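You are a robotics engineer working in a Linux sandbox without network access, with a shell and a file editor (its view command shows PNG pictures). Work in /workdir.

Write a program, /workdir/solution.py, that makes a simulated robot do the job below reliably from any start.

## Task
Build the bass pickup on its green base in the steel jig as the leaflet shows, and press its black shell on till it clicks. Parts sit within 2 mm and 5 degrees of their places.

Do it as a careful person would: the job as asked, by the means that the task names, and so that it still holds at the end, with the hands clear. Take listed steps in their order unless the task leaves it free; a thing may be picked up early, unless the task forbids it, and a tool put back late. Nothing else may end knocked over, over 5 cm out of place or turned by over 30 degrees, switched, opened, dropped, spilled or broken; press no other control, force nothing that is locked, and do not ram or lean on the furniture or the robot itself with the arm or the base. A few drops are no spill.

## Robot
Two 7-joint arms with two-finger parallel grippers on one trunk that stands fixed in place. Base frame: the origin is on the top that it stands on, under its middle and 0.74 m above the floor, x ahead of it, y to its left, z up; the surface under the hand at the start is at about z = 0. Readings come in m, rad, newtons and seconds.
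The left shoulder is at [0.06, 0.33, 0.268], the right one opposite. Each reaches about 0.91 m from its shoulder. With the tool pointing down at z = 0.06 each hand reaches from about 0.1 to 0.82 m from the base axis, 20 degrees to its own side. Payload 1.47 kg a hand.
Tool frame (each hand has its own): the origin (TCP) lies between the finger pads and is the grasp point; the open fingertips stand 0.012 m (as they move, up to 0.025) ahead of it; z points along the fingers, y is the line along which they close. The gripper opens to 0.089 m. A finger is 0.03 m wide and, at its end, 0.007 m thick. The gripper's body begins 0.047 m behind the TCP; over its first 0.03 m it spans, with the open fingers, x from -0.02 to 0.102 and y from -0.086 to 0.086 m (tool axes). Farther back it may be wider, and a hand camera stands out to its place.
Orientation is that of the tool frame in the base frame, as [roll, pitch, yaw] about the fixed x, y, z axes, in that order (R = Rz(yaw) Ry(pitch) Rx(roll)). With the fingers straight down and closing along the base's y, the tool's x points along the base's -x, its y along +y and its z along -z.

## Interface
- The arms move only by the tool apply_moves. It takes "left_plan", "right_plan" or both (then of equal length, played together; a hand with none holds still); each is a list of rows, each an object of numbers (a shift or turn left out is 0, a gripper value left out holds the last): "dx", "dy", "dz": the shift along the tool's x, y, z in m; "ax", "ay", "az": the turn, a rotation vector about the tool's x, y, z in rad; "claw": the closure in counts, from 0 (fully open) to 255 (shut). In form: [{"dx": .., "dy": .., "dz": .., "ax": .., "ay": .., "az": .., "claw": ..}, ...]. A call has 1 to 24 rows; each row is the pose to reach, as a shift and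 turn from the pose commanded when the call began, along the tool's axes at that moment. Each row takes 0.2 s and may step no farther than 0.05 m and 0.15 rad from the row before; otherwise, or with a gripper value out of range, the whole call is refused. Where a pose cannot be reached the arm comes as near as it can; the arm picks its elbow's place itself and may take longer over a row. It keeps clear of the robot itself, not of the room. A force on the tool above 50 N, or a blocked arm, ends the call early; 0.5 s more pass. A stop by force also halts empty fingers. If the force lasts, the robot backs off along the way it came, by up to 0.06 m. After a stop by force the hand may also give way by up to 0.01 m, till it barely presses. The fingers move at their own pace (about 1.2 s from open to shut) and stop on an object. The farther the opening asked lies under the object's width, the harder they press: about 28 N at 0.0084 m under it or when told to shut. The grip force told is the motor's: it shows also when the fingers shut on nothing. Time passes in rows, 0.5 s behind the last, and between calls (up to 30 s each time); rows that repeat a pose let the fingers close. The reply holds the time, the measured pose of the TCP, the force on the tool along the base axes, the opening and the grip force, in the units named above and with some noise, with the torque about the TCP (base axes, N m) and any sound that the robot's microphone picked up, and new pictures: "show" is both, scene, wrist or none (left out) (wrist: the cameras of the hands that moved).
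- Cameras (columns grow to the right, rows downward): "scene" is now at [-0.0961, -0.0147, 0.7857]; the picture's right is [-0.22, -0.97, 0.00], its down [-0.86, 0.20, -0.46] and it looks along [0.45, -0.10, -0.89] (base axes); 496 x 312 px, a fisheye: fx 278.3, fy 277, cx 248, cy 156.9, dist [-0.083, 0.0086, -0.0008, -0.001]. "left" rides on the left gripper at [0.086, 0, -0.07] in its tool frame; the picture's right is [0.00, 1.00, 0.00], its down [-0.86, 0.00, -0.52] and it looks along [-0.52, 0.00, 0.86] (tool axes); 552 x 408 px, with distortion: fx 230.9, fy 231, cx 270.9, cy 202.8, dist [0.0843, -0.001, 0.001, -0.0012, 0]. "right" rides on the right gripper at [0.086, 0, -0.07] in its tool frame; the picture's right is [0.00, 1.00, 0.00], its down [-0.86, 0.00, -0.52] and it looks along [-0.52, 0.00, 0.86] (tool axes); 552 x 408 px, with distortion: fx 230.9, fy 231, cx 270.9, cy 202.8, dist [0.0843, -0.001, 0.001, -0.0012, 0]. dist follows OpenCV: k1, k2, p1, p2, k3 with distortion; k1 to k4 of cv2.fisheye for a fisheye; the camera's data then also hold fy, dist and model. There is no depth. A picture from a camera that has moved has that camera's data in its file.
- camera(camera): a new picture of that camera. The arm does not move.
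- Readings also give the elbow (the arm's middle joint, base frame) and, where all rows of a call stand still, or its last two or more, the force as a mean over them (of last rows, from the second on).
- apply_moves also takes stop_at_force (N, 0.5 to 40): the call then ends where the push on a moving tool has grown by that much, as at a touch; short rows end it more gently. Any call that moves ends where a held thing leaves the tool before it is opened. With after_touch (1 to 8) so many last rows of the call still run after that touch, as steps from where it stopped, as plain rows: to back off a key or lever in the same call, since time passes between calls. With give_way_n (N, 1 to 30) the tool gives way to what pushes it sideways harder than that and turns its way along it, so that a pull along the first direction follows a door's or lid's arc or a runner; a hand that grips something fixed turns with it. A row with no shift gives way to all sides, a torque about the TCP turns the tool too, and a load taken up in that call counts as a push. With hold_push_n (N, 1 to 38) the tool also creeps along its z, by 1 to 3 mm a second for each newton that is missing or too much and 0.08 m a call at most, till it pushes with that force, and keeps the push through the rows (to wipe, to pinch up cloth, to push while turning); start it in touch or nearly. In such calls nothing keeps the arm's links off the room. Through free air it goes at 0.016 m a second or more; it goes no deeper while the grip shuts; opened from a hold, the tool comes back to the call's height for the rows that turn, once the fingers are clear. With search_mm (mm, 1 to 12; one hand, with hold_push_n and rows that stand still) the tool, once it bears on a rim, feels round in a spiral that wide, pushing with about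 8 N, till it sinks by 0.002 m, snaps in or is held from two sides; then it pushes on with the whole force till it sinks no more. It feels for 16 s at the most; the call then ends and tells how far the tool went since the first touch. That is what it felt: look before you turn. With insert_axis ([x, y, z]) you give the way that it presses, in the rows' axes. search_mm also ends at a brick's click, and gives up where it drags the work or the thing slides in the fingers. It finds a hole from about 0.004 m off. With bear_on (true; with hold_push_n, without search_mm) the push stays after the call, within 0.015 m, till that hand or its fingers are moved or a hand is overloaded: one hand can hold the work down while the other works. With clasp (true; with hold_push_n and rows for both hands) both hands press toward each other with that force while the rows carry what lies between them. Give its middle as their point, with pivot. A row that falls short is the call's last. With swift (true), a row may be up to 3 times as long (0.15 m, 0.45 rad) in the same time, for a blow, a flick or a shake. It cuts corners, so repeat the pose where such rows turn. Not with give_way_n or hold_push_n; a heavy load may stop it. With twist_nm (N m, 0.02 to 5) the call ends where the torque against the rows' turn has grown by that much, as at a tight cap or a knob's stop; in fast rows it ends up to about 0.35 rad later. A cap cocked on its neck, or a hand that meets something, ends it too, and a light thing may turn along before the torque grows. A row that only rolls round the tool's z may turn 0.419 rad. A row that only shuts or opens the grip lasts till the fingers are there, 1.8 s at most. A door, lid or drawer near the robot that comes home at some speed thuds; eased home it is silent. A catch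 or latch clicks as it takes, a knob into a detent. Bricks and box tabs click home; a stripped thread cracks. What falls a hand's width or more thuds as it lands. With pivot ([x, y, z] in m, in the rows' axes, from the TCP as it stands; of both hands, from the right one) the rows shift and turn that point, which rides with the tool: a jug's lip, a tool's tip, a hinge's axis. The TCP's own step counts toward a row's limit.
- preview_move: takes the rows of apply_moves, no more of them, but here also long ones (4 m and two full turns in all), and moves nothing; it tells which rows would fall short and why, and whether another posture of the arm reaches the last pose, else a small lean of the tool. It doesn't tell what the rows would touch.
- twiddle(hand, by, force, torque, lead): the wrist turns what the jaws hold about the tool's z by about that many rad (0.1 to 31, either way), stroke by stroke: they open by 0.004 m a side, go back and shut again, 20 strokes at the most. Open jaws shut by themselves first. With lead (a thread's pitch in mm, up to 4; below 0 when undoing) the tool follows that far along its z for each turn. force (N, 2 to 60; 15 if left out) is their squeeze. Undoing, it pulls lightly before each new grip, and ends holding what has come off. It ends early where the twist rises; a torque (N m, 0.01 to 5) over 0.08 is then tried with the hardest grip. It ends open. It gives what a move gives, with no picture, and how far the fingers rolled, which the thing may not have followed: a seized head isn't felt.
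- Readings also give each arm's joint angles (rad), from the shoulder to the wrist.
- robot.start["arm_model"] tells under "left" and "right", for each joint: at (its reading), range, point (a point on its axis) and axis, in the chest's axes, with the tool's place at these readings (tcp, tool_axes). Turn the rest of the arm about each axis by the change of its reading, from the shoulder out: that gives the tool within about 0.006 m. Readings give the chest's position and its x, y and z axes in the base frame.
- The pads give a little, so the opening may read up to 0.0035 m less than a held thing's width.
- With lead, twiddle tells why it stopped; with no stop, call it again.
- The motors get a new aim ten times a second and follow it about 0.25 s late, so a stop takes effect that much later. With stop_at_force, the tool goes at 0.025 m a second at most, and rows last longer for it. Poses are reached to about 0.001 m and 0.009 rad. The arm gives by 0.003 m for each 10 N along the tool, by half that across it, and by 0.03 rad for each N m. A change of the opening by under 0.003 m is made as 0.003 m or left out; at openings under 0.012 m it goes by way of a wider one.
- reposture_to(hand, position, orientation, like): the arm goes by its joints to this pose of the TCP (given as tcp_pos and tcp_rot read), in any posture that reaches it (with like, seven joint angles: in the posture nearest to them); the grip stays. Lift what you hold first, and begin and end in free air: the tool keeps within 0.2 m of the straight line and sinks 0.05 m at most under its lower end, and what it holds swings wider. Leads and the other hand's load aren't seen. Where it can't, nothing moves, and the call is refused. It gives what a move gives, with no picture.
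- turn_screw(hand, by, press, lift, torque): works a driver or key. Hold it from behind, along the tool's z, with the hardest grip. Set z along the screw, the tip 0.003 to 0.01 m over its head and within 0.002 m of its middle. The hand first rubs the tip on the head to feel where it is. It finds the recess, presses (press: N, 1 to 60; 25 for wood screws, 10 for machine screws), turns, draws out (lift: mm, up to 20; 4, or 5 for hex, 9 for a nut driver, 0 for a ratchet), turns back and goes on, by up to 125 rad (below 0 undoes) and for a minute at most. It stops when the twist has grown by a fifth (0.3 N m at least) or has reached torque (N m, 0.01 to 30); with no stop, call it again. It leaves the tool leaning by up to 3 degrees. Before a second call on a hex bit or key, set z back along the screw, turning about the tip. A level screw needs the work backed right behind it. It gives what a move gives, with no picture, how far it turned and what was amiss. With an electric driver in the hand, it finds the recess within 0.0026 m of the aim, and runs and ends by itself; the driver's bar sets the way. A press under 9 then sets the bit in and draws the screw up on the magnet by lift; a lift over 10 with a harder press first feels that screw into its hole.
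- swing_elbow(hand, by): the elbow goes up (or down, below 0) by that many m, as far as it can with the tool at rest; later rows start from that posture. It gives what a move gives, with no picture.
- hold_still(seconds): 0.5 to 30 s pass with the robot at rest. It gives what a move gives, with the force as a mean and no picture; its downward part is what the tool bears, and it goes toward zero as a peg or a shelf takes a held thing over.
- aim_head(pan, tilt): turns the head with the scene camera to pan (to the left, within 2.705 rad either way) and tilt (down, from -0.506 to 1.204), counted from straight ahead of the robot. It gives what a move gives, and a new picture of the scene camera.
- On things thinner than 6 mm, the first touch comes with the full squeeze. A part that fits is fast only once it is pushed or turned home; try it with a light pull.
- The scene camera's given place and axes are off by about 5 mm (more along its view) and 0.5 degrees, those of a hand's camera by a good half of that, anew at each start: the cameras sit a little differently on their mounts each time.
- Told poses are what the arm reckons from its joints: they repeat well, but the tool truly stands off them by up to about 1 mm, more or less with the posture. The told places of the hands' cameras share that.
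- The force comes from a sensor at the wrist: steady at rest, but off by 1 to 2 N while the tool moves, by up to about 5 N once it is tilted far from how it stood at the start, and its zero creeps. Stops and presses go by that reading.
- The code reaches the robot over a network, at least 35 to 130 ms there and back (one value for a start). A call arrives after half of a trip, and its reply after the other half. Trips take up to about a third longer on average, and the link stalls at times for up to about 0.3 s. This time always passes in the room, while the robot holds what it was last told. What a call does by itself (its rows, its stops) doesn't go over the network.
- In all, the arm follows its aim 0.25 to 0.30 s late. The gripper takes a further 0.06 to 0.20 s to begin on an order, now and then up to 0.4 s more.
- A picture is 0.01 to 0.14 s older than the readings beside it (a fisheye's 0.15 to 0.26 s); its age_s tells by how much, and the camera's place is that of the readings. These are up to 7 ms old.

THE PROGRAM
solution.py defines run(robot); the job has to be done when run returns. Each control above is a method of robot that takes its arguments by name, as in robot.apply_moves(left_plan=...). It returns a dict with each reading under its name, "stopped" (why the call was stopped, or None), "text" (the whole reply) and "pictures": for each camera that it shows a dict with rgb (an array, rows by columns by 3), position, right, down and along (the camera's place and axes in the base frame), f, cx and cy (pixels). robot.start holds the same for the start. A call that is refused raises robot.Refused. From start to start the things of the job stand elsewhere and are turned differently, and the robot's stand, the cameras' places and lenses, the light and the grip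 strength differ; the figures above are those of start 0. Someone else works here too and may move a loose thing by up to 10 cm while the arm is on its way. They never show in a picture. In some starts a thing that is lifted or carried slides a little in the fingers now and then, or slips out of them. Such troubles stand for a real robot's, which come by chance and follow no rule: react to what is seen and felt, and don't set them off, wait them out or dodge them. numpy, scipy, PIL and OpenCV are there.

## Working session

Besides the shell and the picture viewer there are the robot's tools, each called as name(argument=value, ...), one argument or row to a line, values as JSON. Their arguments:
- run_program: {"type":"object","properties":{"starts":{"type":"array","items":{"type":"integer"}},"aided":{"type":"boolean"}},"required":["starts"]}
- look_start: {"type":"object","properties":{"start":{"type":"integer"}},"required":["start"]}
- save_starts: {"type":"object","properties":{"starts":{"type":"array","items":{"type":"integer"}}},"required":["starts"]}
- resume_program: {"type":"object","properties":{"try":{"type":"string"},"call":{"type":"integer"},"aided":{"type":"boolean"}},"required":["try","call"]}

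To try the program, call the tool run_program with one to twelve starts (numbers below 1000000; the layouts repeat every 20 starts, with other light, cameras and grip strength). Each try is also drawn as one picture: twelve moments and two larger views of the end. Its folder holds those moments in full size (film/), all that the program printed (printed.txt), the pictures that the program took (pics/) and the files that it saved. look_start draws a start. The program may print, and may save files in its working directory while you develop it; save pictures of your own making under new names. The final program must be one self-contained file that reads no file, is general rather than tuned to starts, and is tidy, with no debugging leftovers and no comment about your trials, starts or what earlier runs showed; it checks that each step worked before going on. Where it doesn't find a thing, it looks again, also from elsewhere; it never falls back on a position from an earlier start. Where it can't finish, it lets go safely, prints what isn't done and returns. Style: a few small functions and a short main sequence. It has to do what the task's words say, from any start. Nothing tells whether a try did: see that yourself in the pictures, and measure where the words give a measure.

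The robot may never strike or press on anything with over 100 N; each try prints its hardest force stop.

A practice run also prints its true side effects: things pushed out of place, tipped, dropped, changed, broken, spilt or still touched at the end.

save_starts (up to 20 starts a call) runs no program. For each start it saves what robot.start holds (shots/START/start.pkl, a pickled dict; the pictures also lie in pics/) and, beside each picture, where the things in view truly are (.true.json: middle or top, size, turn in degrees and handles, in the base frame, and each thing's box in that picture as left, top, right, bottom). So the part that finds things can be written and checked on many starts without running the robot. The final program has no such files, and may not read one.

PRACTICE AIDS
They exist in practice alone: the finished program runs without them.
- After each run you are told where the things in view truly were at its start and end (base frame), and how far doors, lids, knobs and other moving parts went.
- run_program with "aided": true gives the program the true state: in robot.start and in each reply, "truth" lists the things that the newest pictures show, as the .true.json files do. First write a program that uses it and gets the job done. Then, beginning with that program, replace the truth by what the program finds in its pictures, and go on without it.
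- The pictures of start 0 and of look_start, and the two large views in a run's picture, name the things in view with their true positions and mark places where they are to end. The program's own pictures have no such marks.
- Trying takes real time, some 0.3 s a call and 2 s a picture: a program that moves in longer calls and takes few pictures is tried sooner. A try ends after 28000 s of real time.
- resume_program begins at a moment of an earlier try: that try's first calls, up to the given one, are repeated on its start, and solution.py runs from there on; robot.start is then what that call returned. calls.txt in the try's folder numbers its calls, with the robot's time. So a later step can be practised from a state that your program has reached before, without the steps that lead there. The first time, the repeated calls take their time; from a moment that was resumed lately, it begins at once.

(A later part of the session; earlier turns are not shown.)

```bash
cd /workdir; cat src/68_watch.py src/70_build.py
```

```text
# ---------------------------------------------------------------- watching the jig

STATIONS = ((0, 0.04), (-np.pi / 2, 0.01), (-np.pi, 0.04))  # the right hand's turn and its step back from the jig's middle
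CHANGED = np.array([0.15, 0.06, 0.06, 1], np.float32)  # changes of the tones that tell of another thing


def difference(before, now, jig):
    """A view like the later one whose only tone is how surely each pixel has changed, leaving out shadows on colour."""
    marks = carry(jig, list(itertools.product((-.058, .058), (-.02, .02), [PLATE_TOP])))
    warp = cv2.getPerspectiveTransform(*(view.project(marks + 0.008 * UP).astype(np.float32) for view in (before, now)))
    old = cv2.warpPerspective(before.tones, warp, now.rgb.shape[1::-1], borderValue=[np.nan] * 4)
    new, near = now.tones - np.nanmedian(now.tones - old, (0, 1)), np.ones((3, 3))
    rise, fall = np.clip([new - cv2.dilate(old, near), cv2.erode(old, near) - new], 0, 1)
    steel = np.nanmedian(before.sample(before.project(marks[None])), (0, 1))
    fall[..., LIGHT] *= np.abs(new - steel)[..., [GREEN, WARM]].sum(-1) < 0.09
    view = copy.copy(now)
    view.tones = cv2.GaussianBlur(np.clip((np.maximum(rise, fall) / CHANGED).max(-1) - 0.4, 0, 1), (0, 0), 1)
    return view


class Watch:
    """Tells what has come onto the jig since its pictures were last kept."""

    def __init__(self, bench):
        self.bench, self.hand = bench, bench.hands[0]
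        self.kept, self.views, self.changes = {}, {}, []

    def look(self):
        self.bench.park(self.hand.other)
        self.views = {}
        for station in STATIONS:
            with contextlib.suppress(Trouble):
                self.views[station] = self.bench.overlook(self.hand, *station)
        if not self.views:
            raise DeadEnd("the jig cannot be seen")
        self.changes = [difference(self.kept[at], view, self.hand.jig) for at, view in self.views.items() if at in self.kept]

    def keep(self):
        self.kept = self.views

    def changed(self, points):
        """For each view and each row of points: the share of them at which it has changed."""
        shares = np.array([view.sample(view.project(points)) for view in self.changes])
        return np.where(np.isnan(shares), 0.3, shares).mean(-1)

    def shows(self, thing):
        """How surely a thing's top has come to be where it is said to be."""
        top = np.array(list(itertools.product(np.linspace(-.3, .3, 9), np.linspace(-.3, .3, 5), [1]))) * thing.kind.size
        return self.changed(carry(thing.pose, top)[None]).mean()

    def rate(self, kind, trials):
        """How much of the change a part would explain at each of these places and turns, from 1 down.
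        Of a standing pole piece only the top shows, as its side mirrors what is round it."""
        middles, axes = trials[:, :3], Rotation.from_euler("xyz", trials[:, 3:]).as_matrix()
        sights = [unit(view.camera[:3, 3] - middles) for view in self.changes]
        faces, shown = kind.size.prod() / kind.size, kind.inside
        areas = np.array([np.abs(np.einsum("nab,na->nb", axes, sight)) @ faces for sight in sights]) / faces[2]
        if kind is POLE:
            areas, shown = 0.7, shown * [0.8, 0.9, 0] + UP * kind.size[2] / 2
        gain = areas * (self.changed(shown @ axes.mT + middles[:, None]) - 0.3)
        return gain.mean(0) - self.bench.strain(kind, middles, axes)

    def explain(self, kind):
        """A part of this kind, lying anyhow on or by the jig, that best explains the change."""
        chance = np.random.default_rng(0)
        reach = JIG.size[1::-1] / 2 + kind.size[0] / 2
        ranges = np.array([*reach, .028, 0.8 * (kind in (COIL, SHELL)), {POLE: 0, LYING_POLE: 1.2}.get(kind, 0.6), np.pi])
        middle = np.r_[self.hand.jig[:2, 3], 0.03, 0, 0, 0]
        trials = middle + chance.uniform(-1, 1, (10000, 6)) * ranges
        for spread in np.geomspace(0.25, 0.015, 16):
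            scores = self.rate(kind, trials)
            best = trials[np.argsort(-scores)[:80]]
            steps = chance.normal(0, spread, (1000, 6)) * [.04, .04, .03, 1, 1.5, 2]
            trials = np.r_[best, np.clip(chance.choice(best, 1000) + steps, middle - ranges, middle + ranges)]
        pose = frame(best[0, :3], axes=Rotation.from_euler("xyz", best[0, 3:]).as_matrix())
        return Thing(kind, pose @ frame(-UP * kind.size[2] / 2), scores.max())

    def stray(self, kind):
        """A part of this kind that has fallen on the jig, if there is one."""
        for _ in range(3):
            stray = max(map(self.explain, (POLE, LYING_POLE) if kind is POLE else [kind]), key=lambda thing: thing.score)
            note("  stray", stray.kind.name, stray.pose, stray.score, true=(stray.kind, stray.pose))
            if stray.score < (0.2 if kind is POLE else 0.3):
                return None
            if stray.overlaps(self.bench.fixed[0]) and len(self.bench.tried_on(stray)) < 6:
                return stray
            for view in self.changes:
                view.hide(stray.corners(2 * MM))
        return None


# ---------------------------------------------------------------- building

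class Step:
    """A part's place on the base, the height at which it meets its guide, and that of what is under the fingers; in mm."""

    def __init__(self, kind, place, rim, floor):
        self.kind, self.place, self.rim, self.floor = kind, np.array(place) * MM, rim * MM, floor * MM


STEPS = [Step(KEEPER, (0, -12, 14.5), 17.5, 17.5), Step(KEEPER, (0, 12, 14.5), 17.5, 17.5),
         Step(FERRITE, (0, 0, 14.5), 17.5, 21.5),
         Step(COIL, (0, -12, 21.5), 34, 21.5), Step(COIL, (0, 12, 21.5), 34, 21.5),
         *(Step(POLE, (x, y, 21.5), 33.5, 33.5) for x in (-28.5, -9.5, 9.5, 28.5) for y in (-12, 12)),
         Step(SHELL, (0, 0, 14.5), 38, 14.5)]
SHELL_SPAN = 0.038  # at this opening the fingertips bear on the shell beside its holes


class Work:
    """The pickup so far, and how its base lies in the jig."""

    def __init__(self):
        self.done, self.play = [], np.eye(4)

    def left(self):
        return [step for step in STEPS if step not in self.done]

    def floor(self, step):
        """The height of what is under the fingers as they put a part in."""
        return step.floor + COIL.size[2] * (step.kind is COIL and self.done[-1].kind is COIL)

    def outline(self):
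        outline = base_outline(bare=not self.done)
        for step in STEPS:
            if step.kind is COIL:
                outline.join(*(COIL.outline, step.place) if step in self.done else [pins_outline(step.place[1] / MM)])
        return outline

    def measure(self, hand, views):
        base, met, _ = fit(self.outline(), views, hand.jig @ self.play, [.001, .001, .0001, .0001, .0001, .01], reaches=(4, 2, 1.5))
        note("  base", np.linalg.inv(hand.jig) @ base, met, true=(JIG, base))
        if met > 0.25:
            self.play = np.linalg.inv(hand.jig) @ base

    def seated(self, hand, step):
        """The step's part where it belongs, as this hand reckons and facing the way that it works."""
        return Thing(step.kind, hand.jig @ self.play @ frame(step.place, (hand.sense + 1) * np.pi / 2))


def measure_load(hand, view):
    load = hand.load
    pose, met, _ = fit(load.kind.over_base, [view], hand.pose @ load.pose, [.002, .0002, .001, .002, .03, .005])
    note("  load", np.linalg.inv(hand.pose @ load.pose) @ pose, met, true=(load.kind, hand.pose @ load.pose))
    if met > 0.35:
        load.pose = np.linalg.inv(hand.pose) @ pose
    elif met < 0.2 and load.kind in (COIL, SHELL):
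        raise Trouble(f"the {load.kind.name} has shifted in the fingers")


def insert(hand, work, step):
    """Carry the held part over its place, lower it in and let go."""
    def tool(height):
        return shifted(work.seated(hand, step).pose @ np.linalg.inv(hand.load.pose), (height - step.place[2]) * UP)

    def foot():
        return (np.linalg.inv(hand.jig) @ hand.pose @ hand.load.pose)[2, 3]

    hand.travel(tool(CLEAR), tool(step.place[2]))
    view = hand.look()
    measure_load(hand, view)
    view.hide(Thing(step.kind, hand.pose @ hand.load.pose).corners(MM))
    work.measure(hand, [view])
    above = step.rim + 2.5 * MM
    hand.move(shifted(tool(above), (hand.aim - hand.pose)[:3, 3] / 2), pace=0.005, stop_at_force=4)
    for _ in range(4):
        hand.look()
        miss = (tool(above) - hand.pose)[:3, 3] * [1, 1, 0]
        note("  miss", miss * 1000, true=(step.kind, work.seated(hand, step).pose))
        if np.abs(miss).max() < 0.55 * MM:
            break
        hand.move(shifted(hand.aim, 0.8 * miss))
    tips = carry(np.linalg.inv(hand.load.pose), finger_points(hand.opening))[:, 2].min()
    lowest = max(step.place[2], work.floor(step) - tips)
    hand.move(shifted(hand.aim, (lowest - 3 * MM - foot()) * UP), pace=1.5 * MM, stop_at_force=4)
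    note("  in", foot() * 1000, lowest * 1000, hand.force, bool(hand.reply["stopped"]))
    if foot() > lowest + 1.5 * MM:
        hand.move(hand.aim, rest=2, hold_push_n=8, search_mm=3, insert_axis=(-hand.aim[2, :3]).tolist())
        hand.aim = hand.pose
        note("  search", foot() * 1000, (hand.pose - tool(above))[:2, 3] * 1000, hand.force, (hand.reply["stopped"] or "")[:60])
    if foot() > lowest + max(2.5 * MM, (step.rim - lowest) / 2):
        raise Trouble(f"the {step.kind.name} does not go in")
    hand.release(7 * MM)


def feel(hand, part, force=4):
    """How far above its place the top of a part is felt."""
    return hand.touch(part.top(), heading(part.pose), SHELL_SPAN * (part.kind is SHELL), force)


def accept(bench, watch, work, kind):
    """See and feel whether a new part of this kind is in a seat, and rub it in if it nearly is."""
    hand = watch.hand
    for rubbed, size in enumerate((3, 5, 2, 7, 0)):
        leeway = (2.5 if kind is SHELL else 0.8) * MM + 0.15 * MM * rubbed
        watch.look()
        step = max((step for step in work.left() if step.kind is kind), key=lambda step: watch.shows(work.seated(hand, step)))
        part = work.seated(hand, step)
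        note("  shows", STEPS.index(step), watch.shows(part), true=(kind, part.pose))
        if watch.shows(part) < 0.5:
            return False
        height = feel(hand, part)
        if leeway < height < 4 * MM and size:
            hand.wiggle(size * MM)
        hand.rise()
        if -2 * MM < height <= leeway:
            work.done.append(step)
            bench.fixed.append(part)
            work.measure(hand, list(watch.views.values()))
            watch.keep()
            return True
        if not leeway < height < 4 * MM:
            break
    return False


def let_go(bench):
    """Set down what the working hand still holds, on a free spot or else where it is, and lift the hand clear."""
    hand = min(bench.hands, key=lambda hand: hand.pose[2, 3])
    with contextlib.suppress(Trouble, Slip):
        if hand.load:
            put_down(bench, hand)
    with contextlib.suppress(Slip):
        if hand.load:
            hand.move(shifted(hand.aim, -hand.pose[2, 3] * UP), pace=0.005, stop_at_force=3)
    bench.last_loss = hand.pose[:3, 3] * [1, 1, 0]
    hand.release(PLAY)


def add_part(bench, watch, work):
    """Put the next part in; whatever goes wrong, see what became of it and go on from there."""
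    step, stray = work.left()[0], None
    kinds = (step.kind, FALLEN[step.kind]) if step.kind in FALLEN else (step.kind,)
    note("STEP", STEPS.index(step), step.kind.name, state=(bench, work))
    for _ in range(20):
        try:
            if stray:
                clear_away(bench, stray)
            else:
                insert(pick(bench, kinds), work, step)
        except (Trouble, Slip) as trouble:
            print(trouble)
            let_go(bench)
            note("  lost", look=bench, kind=step.kind)
        if accept(bench, watch, work, step.kind):
            return
        stray = watch.stray(step.kind)
        if not stray:
            hand = bench.hands[int(bench.last_loss[1] > 0)]
            bench.park(hand.other)
            bench.look_round(hand, bench.last_loss, kinds)
    raise DeadEnd(f"the {step.kind.name} could not be put in")


def press_shell(bench, work):
    """Press the shell down till it has clicked and stays down."""
    hand = bench.hands[0]
    shell = work.seated(hand, STEPS[-1])
    loose = feel(hand, shell)
    for force in (24, 30, 36):
        hand.rise()
        feel(hand, shell, force)
        hand.rise()
        height = feel(hand, shell)
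        if height < (max(0.9 * MM, loose - 0.6 * MM) if hand.clicked or hand.other.clicked else 0.4 * MM):
            return hand.rise()
    raise DeadEnd("the shell did not click")


def run(robot):
    bench, work = Bench(robot), Work()
    watch = Watch(bench)
    try:
        bench.get_bearings()
        watch.look()
        watch.keep()
        while work.left():
            add_part(bench, watch, work)
        press_shell(bench, work)
    except (DeadEnd, Trouble, Slip) as trouble:
        print(f"{trouble}; not done:", *(step.kind.name + "," for step in work.left()), "pressing the shell home")
        let_go(bench)
    for hand in bench.hands:
        with contextlib.suppress(Trouble):
            bench.park(hand)
```

```bash
cd /workdir; cat src/40_parts.py src/50_bench.py
```

```text
# ---------------------------------------------------------------- the parts

NONE = np.nan


def base_outline(bare=True):
    base = Outline().box((0, 0), (46.7, 26.15), 14.1, GREEN, -1, pitch=2.5)
    if bare:
        for y, half in ((-12.05, (34.1, 5.4)), (0, (29.1, 6.3)), (12.05, (34.1, 5.4))):
            base.box((0, y), half, (16.9, NONE), LIGHT, 1, pitch=6)
    return base


def pins_outline(*sides):
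    pins = Outline()
    for x, y in itertools.product((-38.5, 38.5), sides):
        pins.rod((x, y, 21), (x, y, 29), 1.36, WARM, -1)
    return pins


def jig_outline(fine=True):
    jig = Outline().box((0, 0), (74.4, 44.3), (11.8, NONE), WARM, 1, pitch=5).join(base_outline(bare=fine))
    return jig.join(pins_outline(-12, 12)) if fine else jig


def leaflet_outline():
    """The leaning card's lower edge and the black drawings of its lower row, by side and height."""
    leaflet = Outline().box((1, 0), (1, 210), 2, WARM, 1, sides=[2], pitch=16)
    shell = np.array([(40, 62), (33, 83), (13, 92), (-48, 70), (-46, 57), (-24, 38)])
    for corners in (shell + (52, 2), shell - (50, 0), np.array([(-110, 37), (-110, 83), (-202, 83), (-202, 37)])):
        for a, b in zip(corners, np.roll(corners, -1, 0)):
            side, height = np.linspace(a, b, 3 + int(np.hypot(*(b - a)) / 8))[1:-1].T
            along = unit(np.array([1.4 * (b - a)[1], (b - a)[0], 0]))
            leaflet.add(np.c_[0.51 * height, side], along, np.cross(UP, along), height[:, None].round(-1), LIGHT, 1)
    return leaflet


def bar_outline(length, width, heights, tone):
    bar = Outline().box((0, 0), (length / 2, width / 2), heights, tone, 1, sides=[1, 3], pitch=2.5)
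    return bar.box((0, 0), (length / 2, width / 2), heights, tone, 1, sides=[0, 2], pitch=0.6)


def coil_outline():
    coil = Outline()
    for x in (-28.5, -9.5, 9.5, 28.5):
        coil.ring((x, 0), 4.86, 12, LIGHT, 1)
    for x in (-38.5, 38.5):
        coil.ring((x, 0), 1.67, 12, LIGHT, 1, count=10)
    return coil


def winding_outline():
    """The copper between the flanges of a coil that stands on its edge."""
    winding = Outline().box((0, 0), (32, 4.55), 22.4, WARM, -1, sides=[1, 3])
    return winding.box((0, 0), (43, 4.55), 13, WARM, -1, sides=[0, 2], pitch=0.6)


def pole_outline():
    return Outline().ring((0, 0), 4.6, 16.5, WARM, 1)


def lying_pole_outline():
    """Only the strip along its top stands out, as its sides mirror the table."""
    pole = Outline().box((0, 0), (8.25, 3), 6.4, WARM, 1, sides=[1, 3], pitch=1.5)
    return pole.box((0, 0), (8.25, 3), 8.8, WARM, 1, sides=[0, 2], pitch=0.7)


def shell_outline():
    return Outline().box((0, 0), (45.5, 26), (22, 0), LIGHT, 1)


class Kind:
    """A sort of thing: its size and corner radius in mm, how it looks where it lies and how well that must fit,
    how deep the fingers take it, how it looks over the base, and what stands on it (middle and size of each box)."""

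    def __init__(self, name, size, corner, outline=None, least=1, depth=0, over_base=None, raised=()):
        self.name, self.outline, self.least, self.over_base = name, outline, least, over_base or outline
        self.size, self.corner, self.depth = np.array(size) * MM, corner * MM, depth * MM
        self.boxes = np.array([(0, 0, *size), *raised]) * MM
        self.small = max(size) < 20
        along = np.linspace(-.46, .46, 4 if self.small else 12)
        self.inside = np.array(list(itertools.product(along, (-.36, 0, .36), (-.36, .36)))) * self.size


JIG = Kind("jig", (149, 89, 12), 0, jig_outline(), 0.3,
           raised=[(0, 0, 101, 61, 14.5), (0, 0, 88, 44, 16.5), *((x, y, 6, 6, 34) for x in (-38.5, 38.5) for y in (-12, 12))])
BOARD = Kind("board", (90, 170, 6.5), 0, Outline().box((0, 0), (45, 85), (7, 0), WARM, -1, pitch=6), 0.6,
             raised=[(-18, 0, 10, 162, 14), (18, 0, 10, 162, 14)])
STAND = Kind("stand", (140, 72, 11), 0, Outline().box((0, 0), (70, 36), (11, 0), GREEN, 1, pitch=6), 0.6)
TRAY = Kind("tray", (220, 95, 28), 0, Outline().box((0, 0), (105, 42.5), (28, 0), GREEN, 1, pitch=6), 0.4)
OBSTACLE = Kind("obstacle", (30, 30, 15), 0)
KEEPER = Kind("keeper bar", (66, 9, 7), 0, bar_outline(66, 9, 7, WARM), 0.6, 4, bar_outline(66, 9, (7, 0), GREEN))
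FERRITE = Kind("ferrite bar", (56, 11, 7), 0, bar_outline(56, 11, (7, 0), GLOW), 0.6, 3.6, bar_outline(56, 11, (7, 0), GREEN))
COIL = Kind("coil", (87, 23, 12), 11.5, coil_outline(), 0.55, 6)
POLE = Kind("pole piece", (9.5, 9.5, 16.5), 4.75, pole_outline(), 0.45, 7)
LYING_POLE = Kind("lying pole piece", (16.5, 9.5, 9.5), 0, lying_pole_outline(), 0.45, 11)
SHELL = Kind("shell", (92, 52, 22), 0, shell_outline(), 0.6, 13)
FALLEN = {POLE: LYING_POLE,
          KEEPER: Kind("keeper bar on its edge", (66, 7, 9), 0, bar_outline(66, 7, 9, WARM), 0.5, 10),
          FERRITE: Kind("ferrite bar on its edge", (56, 7, 11), 0, bar_outline(56, 7, (11, 0), GLOW), 0.5, 12),
          COIL: Kind("coil on its edge", (87, 12, 23), 0, winding_outline(), 0.8, 7)}
UPRIGHT = {FALLEN[kind]: kind for kind in (POLE, KEEPER, FERRITE)}  # what the hand can turn upright; a coil is too long


class Thing:
    """A thing in the room; its pose is that of the middle of its foot."""

    def __init__(self, kind, pose, score=1.0):
        self.kind, self.pose, self.score = kind, pose, score

    def distance(self, points, level=False):
        """How far points lie outside the thing, or with level, outside its footprint."""
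        boxes, corner = self.kind.boxes[:1 if level else None], self.kind.corner
        middles = np.c_[boxes[:, :2], boxes[:, 4] / 2]
        beyond = np.abs(carry(np.linalg.inv(self.pose), points)[..., None, :] - middles) - boxes[:, 2:] / 2
        beside = box_gap(beyond[..., :2] + corner) - corner
        return (beside if level else np.maximum(beside, beyond[..., 2])).min(-1)

    def middle(self):
        return carry(self.pose, UP * self.kind.size[2] / 2)

    def top(self):
        return carry(self.pose, UP * self.kind.size[2])

    def corners(self, margin=0.0):
        signs = np.array(list(itertools.product((-1, 1), repeat=3)))
        return carry(self.pose, signs * (self.kind.size / 2 + margin) + UP * self.kind.size[2] / 2)

    def balls(self):
        centres = np.array(list(itertools.product(np.linspace(-.4, .4, 5), (-.25, .25), [.5]))) * self.kind.size
        return np.c_[carry(self.pose, centres), np.full(10, np.linalg.norm(self.kind.size * [.1, .25, .5]))]

    def has_its_colour(self, view):
        """Whether the view shows its top without strong colour, unless that is copper, and a pole piece's not dark."""
        patch = np.array(list(itertools.product((-.2, 0, .2), (-.2, 0, .2), [1]))) * self.kind.size
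        light, green, warm, _ = view.contrast(carry(self.pose, patch))
        plain = abs(green) < 0.25 and (warm < 0.1 and light > -0.85 if self.kind.small else warm < 0.25)
        return plain or self.kind is FALLEN[COIL]

    def matches(self, other):
        return other.kind is self.kind and np.linalg.norm((other.pose - self.pose)[:2, 3]) < 0.012

    def overlaps(self, other):
        spine = np.outer(np.linspace(-1, 1, 9), [max(self.kind.size[0] - self.kind.size[1], 0) / 2, 0, 0])
        return other.distance(carry(self.pose, spine), level=True).min() < 4 * MM


# ---------------------------------------------------------------- finding things

HALF_TURN = np.arange(60) * np.pi / 60
PLATE_TOP = 11.65 * MM
USUAL_LEVELS = ((SHELL, 0), (COIL, 0), (KEEPER, 14 * MM), (FERRITE, 14 * MM), (POLE, 0), (LYING_POLE, 0))


def fit_jig(views, jig, mount, rough=False):
    """From a guess at the jig's pose and the camera's mount: how well the views can be met, and both as they are then."""
    stages = [(jig_outline(fine=False), (30, 20, 14, 9, 6)), (JIG.outline, (6, 4, 2, 1.5))] if rough else [(JIG.outline, (4, 2, 1.5, 1.5))]
    for outline, reaches in stages:
        corrected = [View(view.lens, mount, FULL_OPENING) for view in views]
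        jig, met, change = fit(outline, corrected, jig, [.005, .005, .0001, .002, .002, .05], [.003] * 3 + [.006] * 3, reaches)
        mount = mount + change
    return met, jig, mount


class Bench:
    """Both hands, and what is known of the things on the table."""

    def __init__(self, robot):
        self.robot = robot
        self.hands = right, left = Hand(robot, "right"), Hand(robot, "left")
        right.other, left.other = left, right
        self.fixed, self.things, self.tries = [], [], []
        self.jig = self.low = self.high = self.last_loss = None
        self.room = right.room = left.room = Room()

    def find_jig_and_leaflet(self):
        """Look with the head's camera; if that fails, move the arms out of its way and look again."""
        for pan, tilt in ((0, 1.1), (0, 1.1), (0.3, 1.0), (-0.3, 1.0), (0, 0.9), (0.6, 1.15), (-0.6, 1.15)):
            view = View(self.robot.aim_head(pan=pan, tilt=tilt)["pictures"]["scene"])
            chart = Chart([view], (0.05, -0.5), (0.75, 0.5), 3 * MM)
            jigs = chart.search(JIG.outline, 0, HALF_TURN - np.pi)
            leaflets = chart.search(leaflet_outline(), 0, np.radians(np.arange(-20, 21)))
            note("scene", [hits[0][0] for hits in (jigs, leaflets) if hits])
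            if jigs and leaflets and jigs[0][0] > JIG.least and leaflets[0][0] > 0.42:
                return jigs[0][1], leaflets[0][1]
            for hand in self.hands:
                with contextlib.suppress(Trouble):
                    hand.rise(0.28)
                    self.park(hand)
        raise DeadEnd("the jig and its leaflet were not found")

    def get_bearings(self):
        jig, leaflet = self.find_jig_and_leaflet()
        self.lay_out(jig, leaflet)
        views = self.calibrate(self.hands[0])
        self.lay_out(self.hands[0].jig, shifted(leaflet, (self.hands[0].jig - jig)[:3, 3] * [1, 1, 0]))
        views += self.sweep(self.hands[0]) + self.calibrate(self.hands[1]) + self.sweep(self.hands[1])
        self.things = self.census(Chart(views, self.low, self.high))
        note("stock", [(t.kind.name[:4], t.pose, t.score) for t in self.things])

    def lay_out(self, jig, leaflet):
        x, y = jig[:2, 3]
        self.jig, self.last_loss, self.fixed = jig, jig[:3, 3], [Thing(JIG, jig)]
        self.room.corner, self.room.leaflets = (x + 0.42, y - 0.57), [leaflet, frame([x + 0.18, y + 0.58, 0])]
        self.low, self.high = np.array([-0.07, y - 0.52]), np.array([x + 0.4, y + 0.5])

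    def park(self, hand):
        spot = downward([0.42, -0.36, 0.36], 1.2) if hand.side == "right" else downward([0.2, 0.6, 0.3], -0.5)
        if np.linalg.norm((hand.pose - spot)[:3, 3]) > 0.01:
            hand.travel(spot)

    def overlook(self, hand, turned=0.0, back=0.0):
        """A picture of the jig from close above."""
        yaw = heading(self.jig) + (hand.sense + 1) * np.pi / 2 + turned
        hand.travel(downward(carry(frame(self.jig[:3, 3], yaw), [-back, 0, 0.08]), yaw))
        hand.grip(FULL_OPENING)
        return hand.look()

    def circle(self, hand, turned):
        """Pictures of the jig from three sides."""
        views = []
        for quarters, back in ((2, 0.04), (1, 0.01), (0, 0.04), (0, 0)):
            with contextlib.suppress(Trouble):
                views.append(self.overlook(hand, turned - hand.sense * quarters * np.pi / 2, back))
        return views

    def calibrate(self, hand):
        """Learn from all round the jig where it stands for this hand and how the camera sits."""
        self.park(hand.other)
        for turned in (0, 0.3, -0.3):
            views = self.circle(hand, turned)
            chart = Chart(views, self.jig[:2, 3] - 0.12, self.jig[:2, 3] + 0.12)
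            guesses = chart.search(JIG.outline, 0, heading(self.jig) + np.radians([-3, 0, 3]))[:4]
            fits = [fit_jig(views, guess, np.zeros(6), rough=True) for _, guess in guesses]
            met, jig, mount = max(fits, key=lambda result: result[0], default=(0, None, None))
            if met > 0.42:
                height = hand.touch(carry(jig, [-0.061 * hand.sense, 0, PLATE_TOP]), heading(jig) + np.pi / 2)
                note("  plate", height * 1000, hand.force)
                hand.rise()
                _, hand.jig, hand.mount = fit_jig(views, shifted(jig, height * (abs(height) < 2 * MM) * UP), mount)
                note("jig", hand.side, len(views), hand.jig, _, hand.mount * 1000)
                return [View(view.lens, hand.mount, FULL_OPENING) for view in views]
        raise DeadEnd(f"the {hand.side} hand's camera did not find the jig")

    def sweep(self, hand):
        """Pictures of this hand's side of the table."""
        x, y = self.jig[:2, 3]
        spots = [(0.16, 0.1), (0.18, 0.29), (x + 0.16, 0.29), (x + 0.15, 0.08)]
        return [view for along, out in spots for view in hand.peer((along, y - hand.sense * out), 0.22, lean=0.35)]

    def census(self, chart, levels=()):
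        """The loose things on a chart, at their usual levels and at these; a board, stand or tray is kept as fixed."""
        for kind in (BOARD, STAND, TRAY):
            for score, pose in chart.search(kind.outline, 0, HALF_TURN)[:1]:
                if score > kind.least + 0.15 * any(thing.kind is kind for thing in self.fixed):
                    self.fixed = [thing for thing in self.fixed if thing.kind is not kind] + [Thing(kind, pose, score)]
        hits = [Thing(kind, pose, score) for kind, z in dict.fromkeys([*USUAL_LEVELS, *levels])
                for score, pose in chart.search(kind.outline, z, [0] if kind is POLE else HALF_TURN) if score > kind.least]
        found = []
        for thing in sorted(filter(self.may_lie, hits), key=lambda hit: (hit.kind.small, -self.merit(hit))):
            if not any(map(thing.overlaps, found)) and any(map(thing.has_its_colour, chart.views)):
                found.append(thing)
        return found

    def merit(self, thing):
        """Of several things seen in one place, the one with the most merit is believed."""
        known = not thing.kind.small and any(map(thing.matches, self.things))
        return thing.score + 0.1 * known - 0.1 * (thing.kind is POLE) - 0.3 * min(self.strain_of(thing), 0.6)

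    def may_lie(self, thing):
        """Whether a loose part may have its foot there: on the table, the board or the stand."""
        spot = thing.pose[:3, 3]
        under = [other for other in self.fixed if other.distance(spot, level=True) < MM]
        levels = [height for other in under for height in other.kind.boxes[:, 4]] or [0]
        known = any(other.kind is BOARD for other in self.fixed)
        return (self.on_table(spot) and all(other.kind not in (JIG, TRAY) for other in under)
                and (np.abs(spot[2] - np.array(levels)).min() < 7.5 * MM or not known))

    def on_table(self, spot):
        feet = [np.linalg.norm((spot - hand.chain.shoulder)[:2]) for hand in self.hands]
        return self.room.distance(spot) > 0.005 and min(feet) > 0.08 and spot[1] < self.jig[1, 3] + 0.44

    def revise(self, views, spot, radius, levels):
        """Put what the views show round a spot in place of what was thought to lie there."""
        found = self.census(Chart(views, spot[:2] - radius - 0.05, spot[:2] + radius + 0.05), levels)
        found = [new for new in found if np.linalg.norm((new.pose[:3, 3] - spot)[:2]) < radius
                 and not (new.kind.small and any(new.overlaps(old) for old in self.things if not old.kind.small))]
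        self.things = found + [old for old in self.things if not any(new.overlaps(old) for new in found)]
        return found

    def look_round(self, hand, spot, kinds):
        """Look for things round a spot, and for those of these kinds wherever they may have fallen.
        A keeper bar on its edge passes for one that lies flat."""
        hand.rise()
        levels = [(kind, z) for kind in kinds for z in (0, 7 * MM) if kind is not FALLEN[KEEPER]]
        self.revise(hand.peer(spot, 0.2, lean=0.35), spot, 0.14, levels)

    def tour(self, kinds):
        """Look all over the table, from the last loss outward, and then again from other places."""
        for shift in (0, 0.085):
            x, y = np.meshgrid(*(np.arange(low + 0.09 + shift, high, 0.17) for low, high in zip(self.low, self.high)))
            spots = filter(self.on_table, np.c_[x.ravel(), y.ravel(), 0 * x.ravel()])
            for spot in sorted(spots, key=lambda spot: np.linalg.norm(spot - self.last_loss)):
                hand = self.hands[int(spot[1] > 0)]
                self.park(hand.other)
                yield self.look_round(hand, spot, kinds)

    def candidates(self, kinds):
        """Things of these kinds, the plainest first and each twice at most; when none is left, more are sought.
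        A small one that has often been tried in vain may be a mere glint, so it waits till more has been searched."""
        def due(thing):
            wait = thing.kind.small * min(5 * (len(self.tried_on(thing)) - 2), 20)
            return thing.kind in kinds and sum(map(thing.matches, offered)) < 2 and looks >= wait

        offered = []
        for looks, _ in enumerate(itertools.chain([None], self.tour(kinds))):
            while things := list(filter(due, self.things)):
                offered.append(max(things, key=lambda thing: thing.score - 0.2 * len(self.tried_on(thing))))
                yield offered[-1]

    def tried_on(self, thing):
        """The hands and grips that have been tried on a thing where it lies now."""
        return [(hand, grip) for other, hand, grip in self.tries if thing.matches(other)]

    def others(self, thing):
        return [other for other in self.fixed + self.things if other is not thing]

    def forget(self, thing):
        self.things = [other for other in self.things if other is not thing]

    def strain(self, kind, middles, axes):
        """For each of these places of a part: how far it is from resting on the table and the fixed things, from 0 up."""
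        points = kind.inside @ axes.mT + middles[:, None]
        solids = [thing for thing in self.fixed if thing.distance(middles, level=True).min() < 0.05]
        gaps = np.min([thing.distance(points) for thing in solids] + [points[..., 2]], 0)
        afloat = gaps.reshape(len(middles), 2, -1).min(2).max(1) - 0.14 * kind.size[2] - MM
        return 1.5 * np.clip(-gaps / (2 * MM), 0, 1).mean(1) + 40 * np.maximum(afloat, 0)

    def strain_of(self, thing):
        return self.strain(thing.kind, thing.middle()[None], thing.pose[None, :3, :3])[0]

    def free_spots(self, near):
        """Spots on the table with room round them, the near ones first."""
        x, y = np.meshgrid(np.arange(0.16, 0.5, 0.025), self.jig[1, 3] + np.arange(-0.35, 0.3, 0.025))
        spots = np.c_[x.ravel(), y.ravel(), 0 * x.ravel()]
        gaps = [thing.distance(spots, level=True) for thing in self.fixed + self.things]
        gaps += [np.linalg.norm((spots - hand.chain.shoulder)[:, :2], axis=1) - 0.14 for hand in self.hands]
        room = np.minimum(np.min(gaps + [self.room.distance(spots) - 0.04], 0), 0.09)
        return spots[np.argsort(0.1 * np.linalg.norm(spots - near, axis=1) - room)]
```

```bash
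cd /workdir; cat src/30_view.py src/35_chart.py; cat dev/clean.py dev/see2.py dev/tlist.py mk.sh; ls dev; ls
```

```text
# ---------------------------------------------------------------- pictures

LIGHT, GREEN, WARM, GLOW = range(4)
FAINT = np.array([0.06, 0.025, 0.025, 0.035], np.float32)  # changes of these tones that barely make an edge
PLAIN = np.array([0.08, 0.08, 0.045, 0.06])  # and those that make a plain one
CAMERA = frame([0.086, 0, -0.07], axes=turn([0, -0.5435, 0]) @ turn(np.pi / 2 * UP))


class View:
    """A picture and its camera; mount is the correction to the camera's told pose."""

    def __init__(self, picture, mount=np.zeros(6), opening=None):
        self.rgb, self.lens = picture["rgb"], picture
        self.told = frame(picture["position"], axes=np.transpose([picture[k] for k in ("right", "down", "along")]))
        self.camera = stepped(self.told, mount)
        red, green, blue = np.moveaxis(cv2.GaussianBlur(self.rgb.astype(np.float32), (0, 0), 0.7), -1, 0)
        total = red + green + blue + 30
        light, warm = np.log(total), 3 * (red - blue) / total
        self.tones = np.dstack([light, 3 * (2 * green - red - blue) / total, warm, warm + 0.2 * light])
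        for side in () if opening is None else (-1, 1):
            corners = [[x, side * (opening / 2 + y), tip_reach(opening) - z] for y, z in FINGER for x in (-.015, .015)]
            self.hide(carry(self.told @ np.linalg.inv(CAMERA), corners))

    def hide(self, corners):
        """Leave out the part of the picture that a body with these corners covers."""
        mask = np.zeros(self.rgb.shape[:2], np.uint8)
        cv2.fillConvexPoly(mask, cv2.convexHull(self.project(corners).round().astype(np.int32)), 1)
        self.tones[mask > 0] = np.nan

    def pixels(self, points):
        """Where points, given in the camera's axes, fall in the picture; far outside if unseen."""
        x, y, z = np.moveaxis(points, -1, 0)
        k = self.lens["dist"]
        if self.lens["model"] == "fisheye":
            radius = np.hypot(x, y) + 1e-9
            angle = np.arctan2(radius, z)
            scale = angle * np.polyval([*k[3::-1], 1], angle ** 2) / radius
            u, v = x * scale, y * scale
        else:
            x, y = x / np.maximum(z, 1e-3), y / np.maximum(z, 1e-3)
            r2 = np.minimum(x * x + y * y, 4)
            scale = np.polyval([k[4], k[1], k[0], 1], r2)
            u = x * scale + 2 * k[2] * x * y + k[3] * (r2 + 2 * x * x)
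            v = y * scale + 2 * k[3] * x * y + k[2] * (r2 + 2 * y * y)
        return np.stack([self.lens["f"] * u + self.lens["cx"], self.lens["fy"] * v + self.lens["cy"]], -1)

    def project(self, points):
        return self.pixels(carry(np.linalg.inv(self.camera), points))

    def sample(self, pixels):
        """The tones at these pixels; not a number where the picture doesn't tell."""
        pixels = np.clip(np.nan_to_num(pixels, nan=-9), -9, 9999).astype(np.float32)
        return cv2.remap(self.tones, pixels[..., 0], pixels[..., 1], cv2.INTER_CUBIC, borderValue=[np.nan] * 4)

    def contrast(self, points):
        """How the tones at those of these points that are seen differ from the tones of the whole picture."""
        seen = np.ma.masked_invalid(self.sample(self.project([points]))[0])
        return np.ma.median(seen, 0).filled(np.nan) - np.nanmedian(self.tones[::8, ::8], (0, 1))


class Outline:
    """Points on a thing's edges, given in mm. Across each edge, outward, a tone rises (sign 1) or
    falls (-1). An edge lies at one height where it is turned from the eye, at another where it faces it."""

    def __init__(self):
        self.rows = np.zeros((0, 13))

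    def add(self, points, along, across, heights, tone, sign, radius=0):
        columns = [(points, 2), (heights, 2), (radius, 1), (along, 3), (across, 3), (tone, 1), (sign, 1)]
        rows = np.hstack([np.broadcast_to(value, (len(points), width)) for value, width in columns])
        self.rows = np.r_[self.rows, rows * ([MM] * 5 + [1] * 8)]
        return self

    def box(self, centre, half, *looks, sides=range(4), pitch=3):
        for side in sides:
            across, along = turn(side * np.pi / 2 * UP).T[:2]
            length = half[1 - side % 2] - 1.5
            spots = np.linspace(-length, length, int(2 * length / pitch) + 2)
            self.add(centre + across[:2] * half + np.outer(spots, along[:2]), along, across, *looks)
        return self

    def ring(self, centre, radius, *looks, count=24, arc=(0, 2 * np.pi)):
        angles = np.interp(np.arange(count) + 0.5, [0, count], arc)
        outward = np.c_[np.cos(angles), np.sin(angles), 0 * angles]
        return self.add(centre + radius * outward[:, :2], np.cross(UP, outward), outward, *looks)

    def rod(self, a, b, radius, tone, sign, count=8):
        spots = np.linspace(a, b, count)
        for side in (radius, -radius):
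            self.add(spots[:, :2], unit(spots[1] - spots[0]), 0, spots[:, 2:], tone, sign, side)
        return self

    def join(self, other, place=(0, 0, 0)):
        self.rows = np.r_[self.rows, other.rows + np.r_[place, place[2], np.zeros(9)]]
        return self

    def seen_from(self, eye):
        """The edges' points, and the ways along and across them."""
        radius, along, across = self.rows[:, 4:5], self.rows[:, 5:8], self.rows[:, 8:11]
        toward = eye - np.nan_to_num(self.rows[:, :3])
        facing = np.sum(toward * across, 1) > 0
        points = np.c_[self.rows[:, :2], np.where(facing, self.rows[:, 3], self.rows[:, 2])]
        side = unit(np.cross(along, toward))
        return points + radius * side, along, across + np.sign(radius) * side


def find_edges(view, outline, pose, reach):
    """For an outline at a pose in the camera's axes: its points, where their edges are seen within
    reach pixels, the picture's direction across each, and how far each can be trusted."""
    points, along, across = outline.seen_from(np.linalg.inv(pose)[:3, 3])
    at, ahead, beside = (view.pixels(carry(pose, points + 0.2 * MM * way)) for way in (0, along, across))
    normal = (ahead - at) @ [[0, 1], [-1, 0]]
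    normal = unit(normal) * np.sign(np.sum(normal * (beside - at), 1, keepdims=True))
    offsets = np.arange(-reach - 1, reach + 1.01, 0.25)
    index, tone, sign = np.arange(len(at)), outline.rows[:, 11].astype(int), outline.rows[:, 12:]
    profile = view.sample(at[:, None] + offsets[:, None] * normal[:, None])[index, :, tone]
    seen = ~np.isnan(profile).any(1)
    slope = (sign * (profile[:, 6:] - profile[:, :-6]))[seen]
    peak = 1 + np.argmax(slope[:, 1:-1] * np.exp(-0.5 * (offsets[4:-4] / reach) ** 2), 1)
    near = np.take_along_axis(slope, np.clip(peak[:, None] + np.arange(-3, 4), 0, slope.shape[1] - 1), 1)
    curve, tilt, strength = np.linalg.pinv(np.vander(np.arange(-3, 4) * 0.25, 3)) @ near.T
    nudge = -tilt / (2 * np.minimum(curve, -1e-9))
    edges = at[seen] + (offsets[peak + 3] + np.clip(nudge, -1, 1))[:, None] * normal[seen]
    return points[seen], edges, normal[seen], np.clip(strength / PLAIN[tone[seen]] - 0.3, 0, 1) * (np.abs(nudge) < 0.8)


def fit(outline, views, pose, spread, mount_spread=np.zeros(6), reaches=(5, 3, 2, 1.5)):
    """Move an outline from a pose, by about spread, till it lies on its edges in all views.
    Gives the new pose, the share of its edges met there, and the shift of the camera that helps."""
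    spread, numbers = np.r_[spread, mount_spread], np.zeros(12)

    def poses(trial):
        step = trial * spread
        return [np.linalg.inv(stepped(view.camera, step[6:])) @ stepped(pose, step[:6]) for view in views]

    def misses(trial):
        return np.concatenate([np.sum((view.pixels(carry(at, points)) - edges) * normal, 1)
                               for view, at, (points, edges, normal, _) in zip(views, poses(trial), found)])

    for reach in reaches:
        found = [find_edges(view, outline, at, reach) for view, at in zip(views, poses(numbers))]
        trust = np.concatenate([edges[3] for edges in found])
        miss, change = misses(numbers), np.zeros(12)
        rates = np.transpose([misses(numbers + 0.01 * way) - miss for way in np.eye(12)]) / 0.01
        for scale in reach * np.array([1, 0.6, 0.4, 0.3, 0.25]):
            weight = trust / (1 + ((miss + rates @ change) / scale) ** 2) ** 2
            change = -np.linalg.solve(rates.T * weight @ rates + np.eye(12), rates.T @ (weight * miss) + numbers)
        numbers = numbers + change
    met = trust @ (np.abs(miss + rates @ change) < 0.8) / max(len(trust), len(outline.rows) / 4)
    return stepped(pose, numbers[:6] * spread[:6]), met, numbers[6:] * spread[6:]


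class Chart:
    """Several views laid over one grid on the table, to search it for outlines."""

    WAYS = 16

    def __init__(self, views, low, high, cell=1.5 * MM):
        self.views, self.low, self.cell = views, np.array(low), cell
        self.grid = np.stack(np.meshgrid(*(np.arange(a, b, cell) for a, b in zip(low, high)), indexing="ij"), -1)

    def slopes(self, view, z, tone):
        """How a tone changes from cell to cell at height z, and how well the view shows each cell."""
        pixels = view.project(np.dstack([self.grid, np.full(self.grid.shape[:2], z)])).astype(np.float32)
        (ux, vx), (uy, vy) = (np.moveaxis(change, -1, 0) for change in np.gradient(pixels, axis=(0, 1)))
        slopes = np.array(np.gradient(cv2.GaussianBlur(view.sample(pixels)[..., tone], (3, 3), 0.6))) / FAINT[tone]
        strength = np.hypot(*slopes)
        weight = np.where(np.isnan(strength), 0, np.minimum(np.abs(ux * vy - uy * vx), 3) ** 2)
        return np.nan_to_num(slopes / np.sqrt(strength ** 2 + 1)), weight

    def edges(self, tone, far, near):
        """For each of the ways across the table: how clearly the views show the tone rising along it."""
        total, weights = np.zeros((2, self.WAYS, *self.grid.shape[:2]), np.float32)
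        ways = turn(np.outer(np.arange(self.WAYS), 2 * np.pi / self.WAYS * UP))[:, :2, 0].astype(np.float32)
        for view, z in itertools.product(self.views, {far, near} - {None}):
            slopes, weight = self.slopes(view, z, tone)
            toward = (view.camera[:2, 3] - self.grid).astype(np.float32)
            for way, across in enumerate(ways):
                share = weight if far == near else weight * ((toward @ across > 0) == (z == near))
                rise = across[0] * slopes[0] + across[1] * slopes[1]
                total[way] += rise * np.abs(rise) * share
                weights[way] += share
        return total / (weights + 0.1)

    def scores(self, outline, z, yaw, edges):
        """For each cell: how well the outline fits with its origin there."""
        rows, axes = outline.rows[outline.rows[:, 4] == 0], turn(yaw * UP)[:2, :2]
        shifts = np.round(rows[:, :2] @ axes.T / self.cell).astype(int)
        ways = np.round((np.arctan2(rows[:, 9], rows[:, 8]) + yaw) / (2 * np.pi) * self.WAYS).astype(int) % self.WAYS
        total = np.zeros(self.grid.shape[:2], np.float32)
        for row, shift, way in zip(rows, shifts, ways):
            far, near = (None if np.isnan(height) else round(z + height, 4) for height in row[2:4])
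            to, of = (tuple(slice(max(0, s), max(0, n + min(0, s))) for s, n in zip(step, total.shape)) for step in (-shift, shift))
            (np.add if row[12] > 0 else np.subtract)(total[to], edges(int(row[11]), far, near)[way][of], out=total[to])
        return total / len(rows)

    def search(self, outline, z, yaws):
        """The places where the outline fits better than nearby, the best first: score and pose."""
        best, turned = np.zeros((2, *self.grid.shape[:2]), np.float32)
        edges = functools.cache(self.edges)
        for yaw in yaws:
            scores = self.scores(outline, z, yaw, edges)
            turned[scores > best] = yaw
            best = np.maximum(best, scores)
        peaks = (best == cv2.dilate(best, np.ones((7, 7)))) & (best > 0.1)
        hits = sorted(zip(best[peaks], self.grid[peaks], turned[peaks]), key=lambda hit: -hit[0])
        return [(score, frame([*place, z], yaw)) for score, place, yaw in hits[:40]]


from lib import *
def cleanpics(run):
    d=sorted(glob.glob('/workdir/runs/%s*'%run))[0]; out={}
    for f in glob.glob(d+'/pics/*.png'):
        n=int(f.split('/')[-1].split('_')[0])
        if n: p=json.load(open(f[:-3]+'json')); p['rgb']=cv2.imread(f)[...,::-1].copy(); p['cam']=f.split('_')[-1][:-4]; out[n]=p
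    return dict(sorted(out.items()))
def calib(P,side,xy):
    views=[View(p,np.zeros(6),FULL_OPENING) for p in [p for p in P.values() if p['cam']==side][:4]]
    chart=Chart(views,np.array(xy)-.1,np.array(xy)+.1); g=chart.search(JIG.outline,0,-np.pi/2+np.radians([-3,0,3]))[0][1]
    return fit_jig(views,g,np.zeros(6),rough=True)
from lib import *
# see2.py run cols scale box|- picture numbers (clean runs)
d=sorted(glob.glob('/workdir/runs/%s*'%sys.argv[1]))[0]; F={int(f.split('/')[-1].split('_')[0]):f for f in glob.glob(d+'/pics/*.png')}
box=None if sys.argv[4]=='-' else list(map(int,sys.argv[4].split(',')))
ims=[]
for n in sys.argv[5:]:
    k=min(F,key=lambda k:abs(k-int(n))); im=np.ascontiguousarray(pic(dict(rgb=cv2.imread(F[k])[...,::-1],cam=F[k].split('_')[-1][:-4]),float(sys.argv[3]),box=box)); cv2.putText(im,str(k),(5,18),0,0.6,(255,255,0),2); ims.append(im)
tile(ims,'/workdir/tmp/a.png',int(sys.argv[2]))
from clean import *
P=cleanpics(sys.argv[1]); a,b=map(int,sys.argv[2:4]); out=[]
for n,p in P.items():
    if a<=n<=b and p['cam']!='scene':
        T=View(p).told@np.linalg.inv(CAMERA); out.append('%d%s(%d,%d,%d|%d)'%(n,p['cam'][0],*(T[:3,3]*1000).round(),np.degrees(np.arccos(min(1,-T[2,2])))))
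print(' '.join(out))
#!/bin/bash
# mk.sh [extra dev files] -> development build;  mk.sh final -> clean build
cd /workdir
if [ "$1" = final ]; then cat src/*.py | grep -v '^ *note(' > solution.py; else cat src/*.py "$@" dev/log.py > solution.py; fi
python -m py_compile solution.py && wc -l solution.py
acc.py
base.py
cal.py
cal2.py
cal3.py
cam.py
ce.py
clean.py
crop.py
e1.py
e2.py
e3.py
e4.py
e5.py
e6.py
e7.py
ed.py
ends.py
ex1.py
ex10.py
ex11.py
ex2.py
ex3.py
ex4.py
ex5.py
ex6.py
ex7.py
ex8.py
ex9.py
exp.py
fake.py
fe.py
fe2.py
gaps.py
geo1.py
geo2.py
geo3.py
geofit.py
kin.py
last.sh
leaf.py
leaf2.py
lib.py
lo.py
log.py
lp.py
lp2.py
lp3.py
mont.py
sc.py
see.py
see2.py
sing.py
srch.py
st.py
st2.py
st3.py
steep.py
steep2.py
sum.py
t1.py
t10.py
t11.py
t116.py
t119.py
t12.py
t13.py
t14.py
t15.py
t16.py
t2.py
t3.py
t4.py
t5.py
t6.py
t7.py
t8.py
t9.py
t_edge.py
t_edge2.py
t_rest.py
tcheck.py
tgrey.py
tlist.py
tmiss.py
torture.py
tr.py
tshell.py
tsteel.py
x_edge.py
x_top.py
__pycache__
dev
mk.sh
pics
runs
shots
solution.py
src
src_v2
src_v3
src_v4
src_v5
start0
tmp
```

```bash
cd /workdir; ls runs | tail -14; d=$(ls -d runs/047_start157*); cat $d/printed.txt | tail -30; sed -n 640,700p $d/calls.txt | cut -c1-170; cd dev; python tlist.py 047_start157 640 760
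```

```text
045_start139
046_start139
047_start147
047_start148
047_start149
047_start150
047_start151
047_start152
047_start153
047_start154
047_start155
047_start156
047_start157
047_start159
the coil is not in the fingers
the shell is not in the fingers
the right arm met something on its way; not done: pressing the shell home
640 1047.0 s camera
641 1049.6 s reposture_to
642 1049.7 s camera
643 1054.1 s reposture_to
644 1056.5 s apply_moves
645 1058.7 s apply_moves
646 1062.8 s apply_moves
647 1063.9 s apply_moves
648 1064.9 s reposture_to
649 1066.4 s apply_moves
650 1066.5 s camera
651 1069.1 s reposture_to
652 1069.2 s camera
653 1071.8 s reposture_to
654 1071.8 s camera
655 1076.3 s reposture_to
656 1078.7 s apply_moves
657 1080.8 s apply_moves
658 1081.8 s apply_moves
659 1082.7 s reposture_to
660 1083.7 s apply_moves
661 1085.9 s apply_moves
662 1086.8 s apply_moves
663 1087.7 s reposture_to
664 1088.7 s apply_moves
665 1091.8 s apply_moves
666 1092.5 s apply_moves
667 1093.4 s reposture_to
668 1094.3 s apply_moves
669 1096.5 s apply_moves
670 1097.5 s apply_moves
671 1098.3 s reposture_to
672 1099.3 s apply_moves
673 1102.7 s apply_moves
674 1104.2 s apply_moves
675 1105.0 s reposture_to
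676 1106.0 s apply_moves
677 1108.1 s apply_moves
678 1109.0 s apply_moves
679 1109.9 s reposture_to
680 1110.9 s apply_moves
681 1115.0 s apply_moves
682 1116.4 s apply_moves
683 1117.4 s reposture_to
684 1118.2 s reposture_to
685 1119.6 s apply_moves
686 1120.3 s apply_moves
687 1122.0 s reposture_to
688 1123.3 s reposture_to
646r(291,-1,80|0) 648r(281,40,80|0) 650r(291,79,80|0) 658r(291,0,80|0) 660r(281,39,81|0) 662r(290,79,80|0) 674r(304,41,60|0) 680r(291,-1,80|0) 682r(281,39,80|0) 684r(291,79,80|0) 693r(291,-1,80|0) 695r(281,40,80|0) 697r(290,79,80|0) 705r(290,-1,80|0) 707r(281,40,80|0) 709r(290,79,80|0)
```

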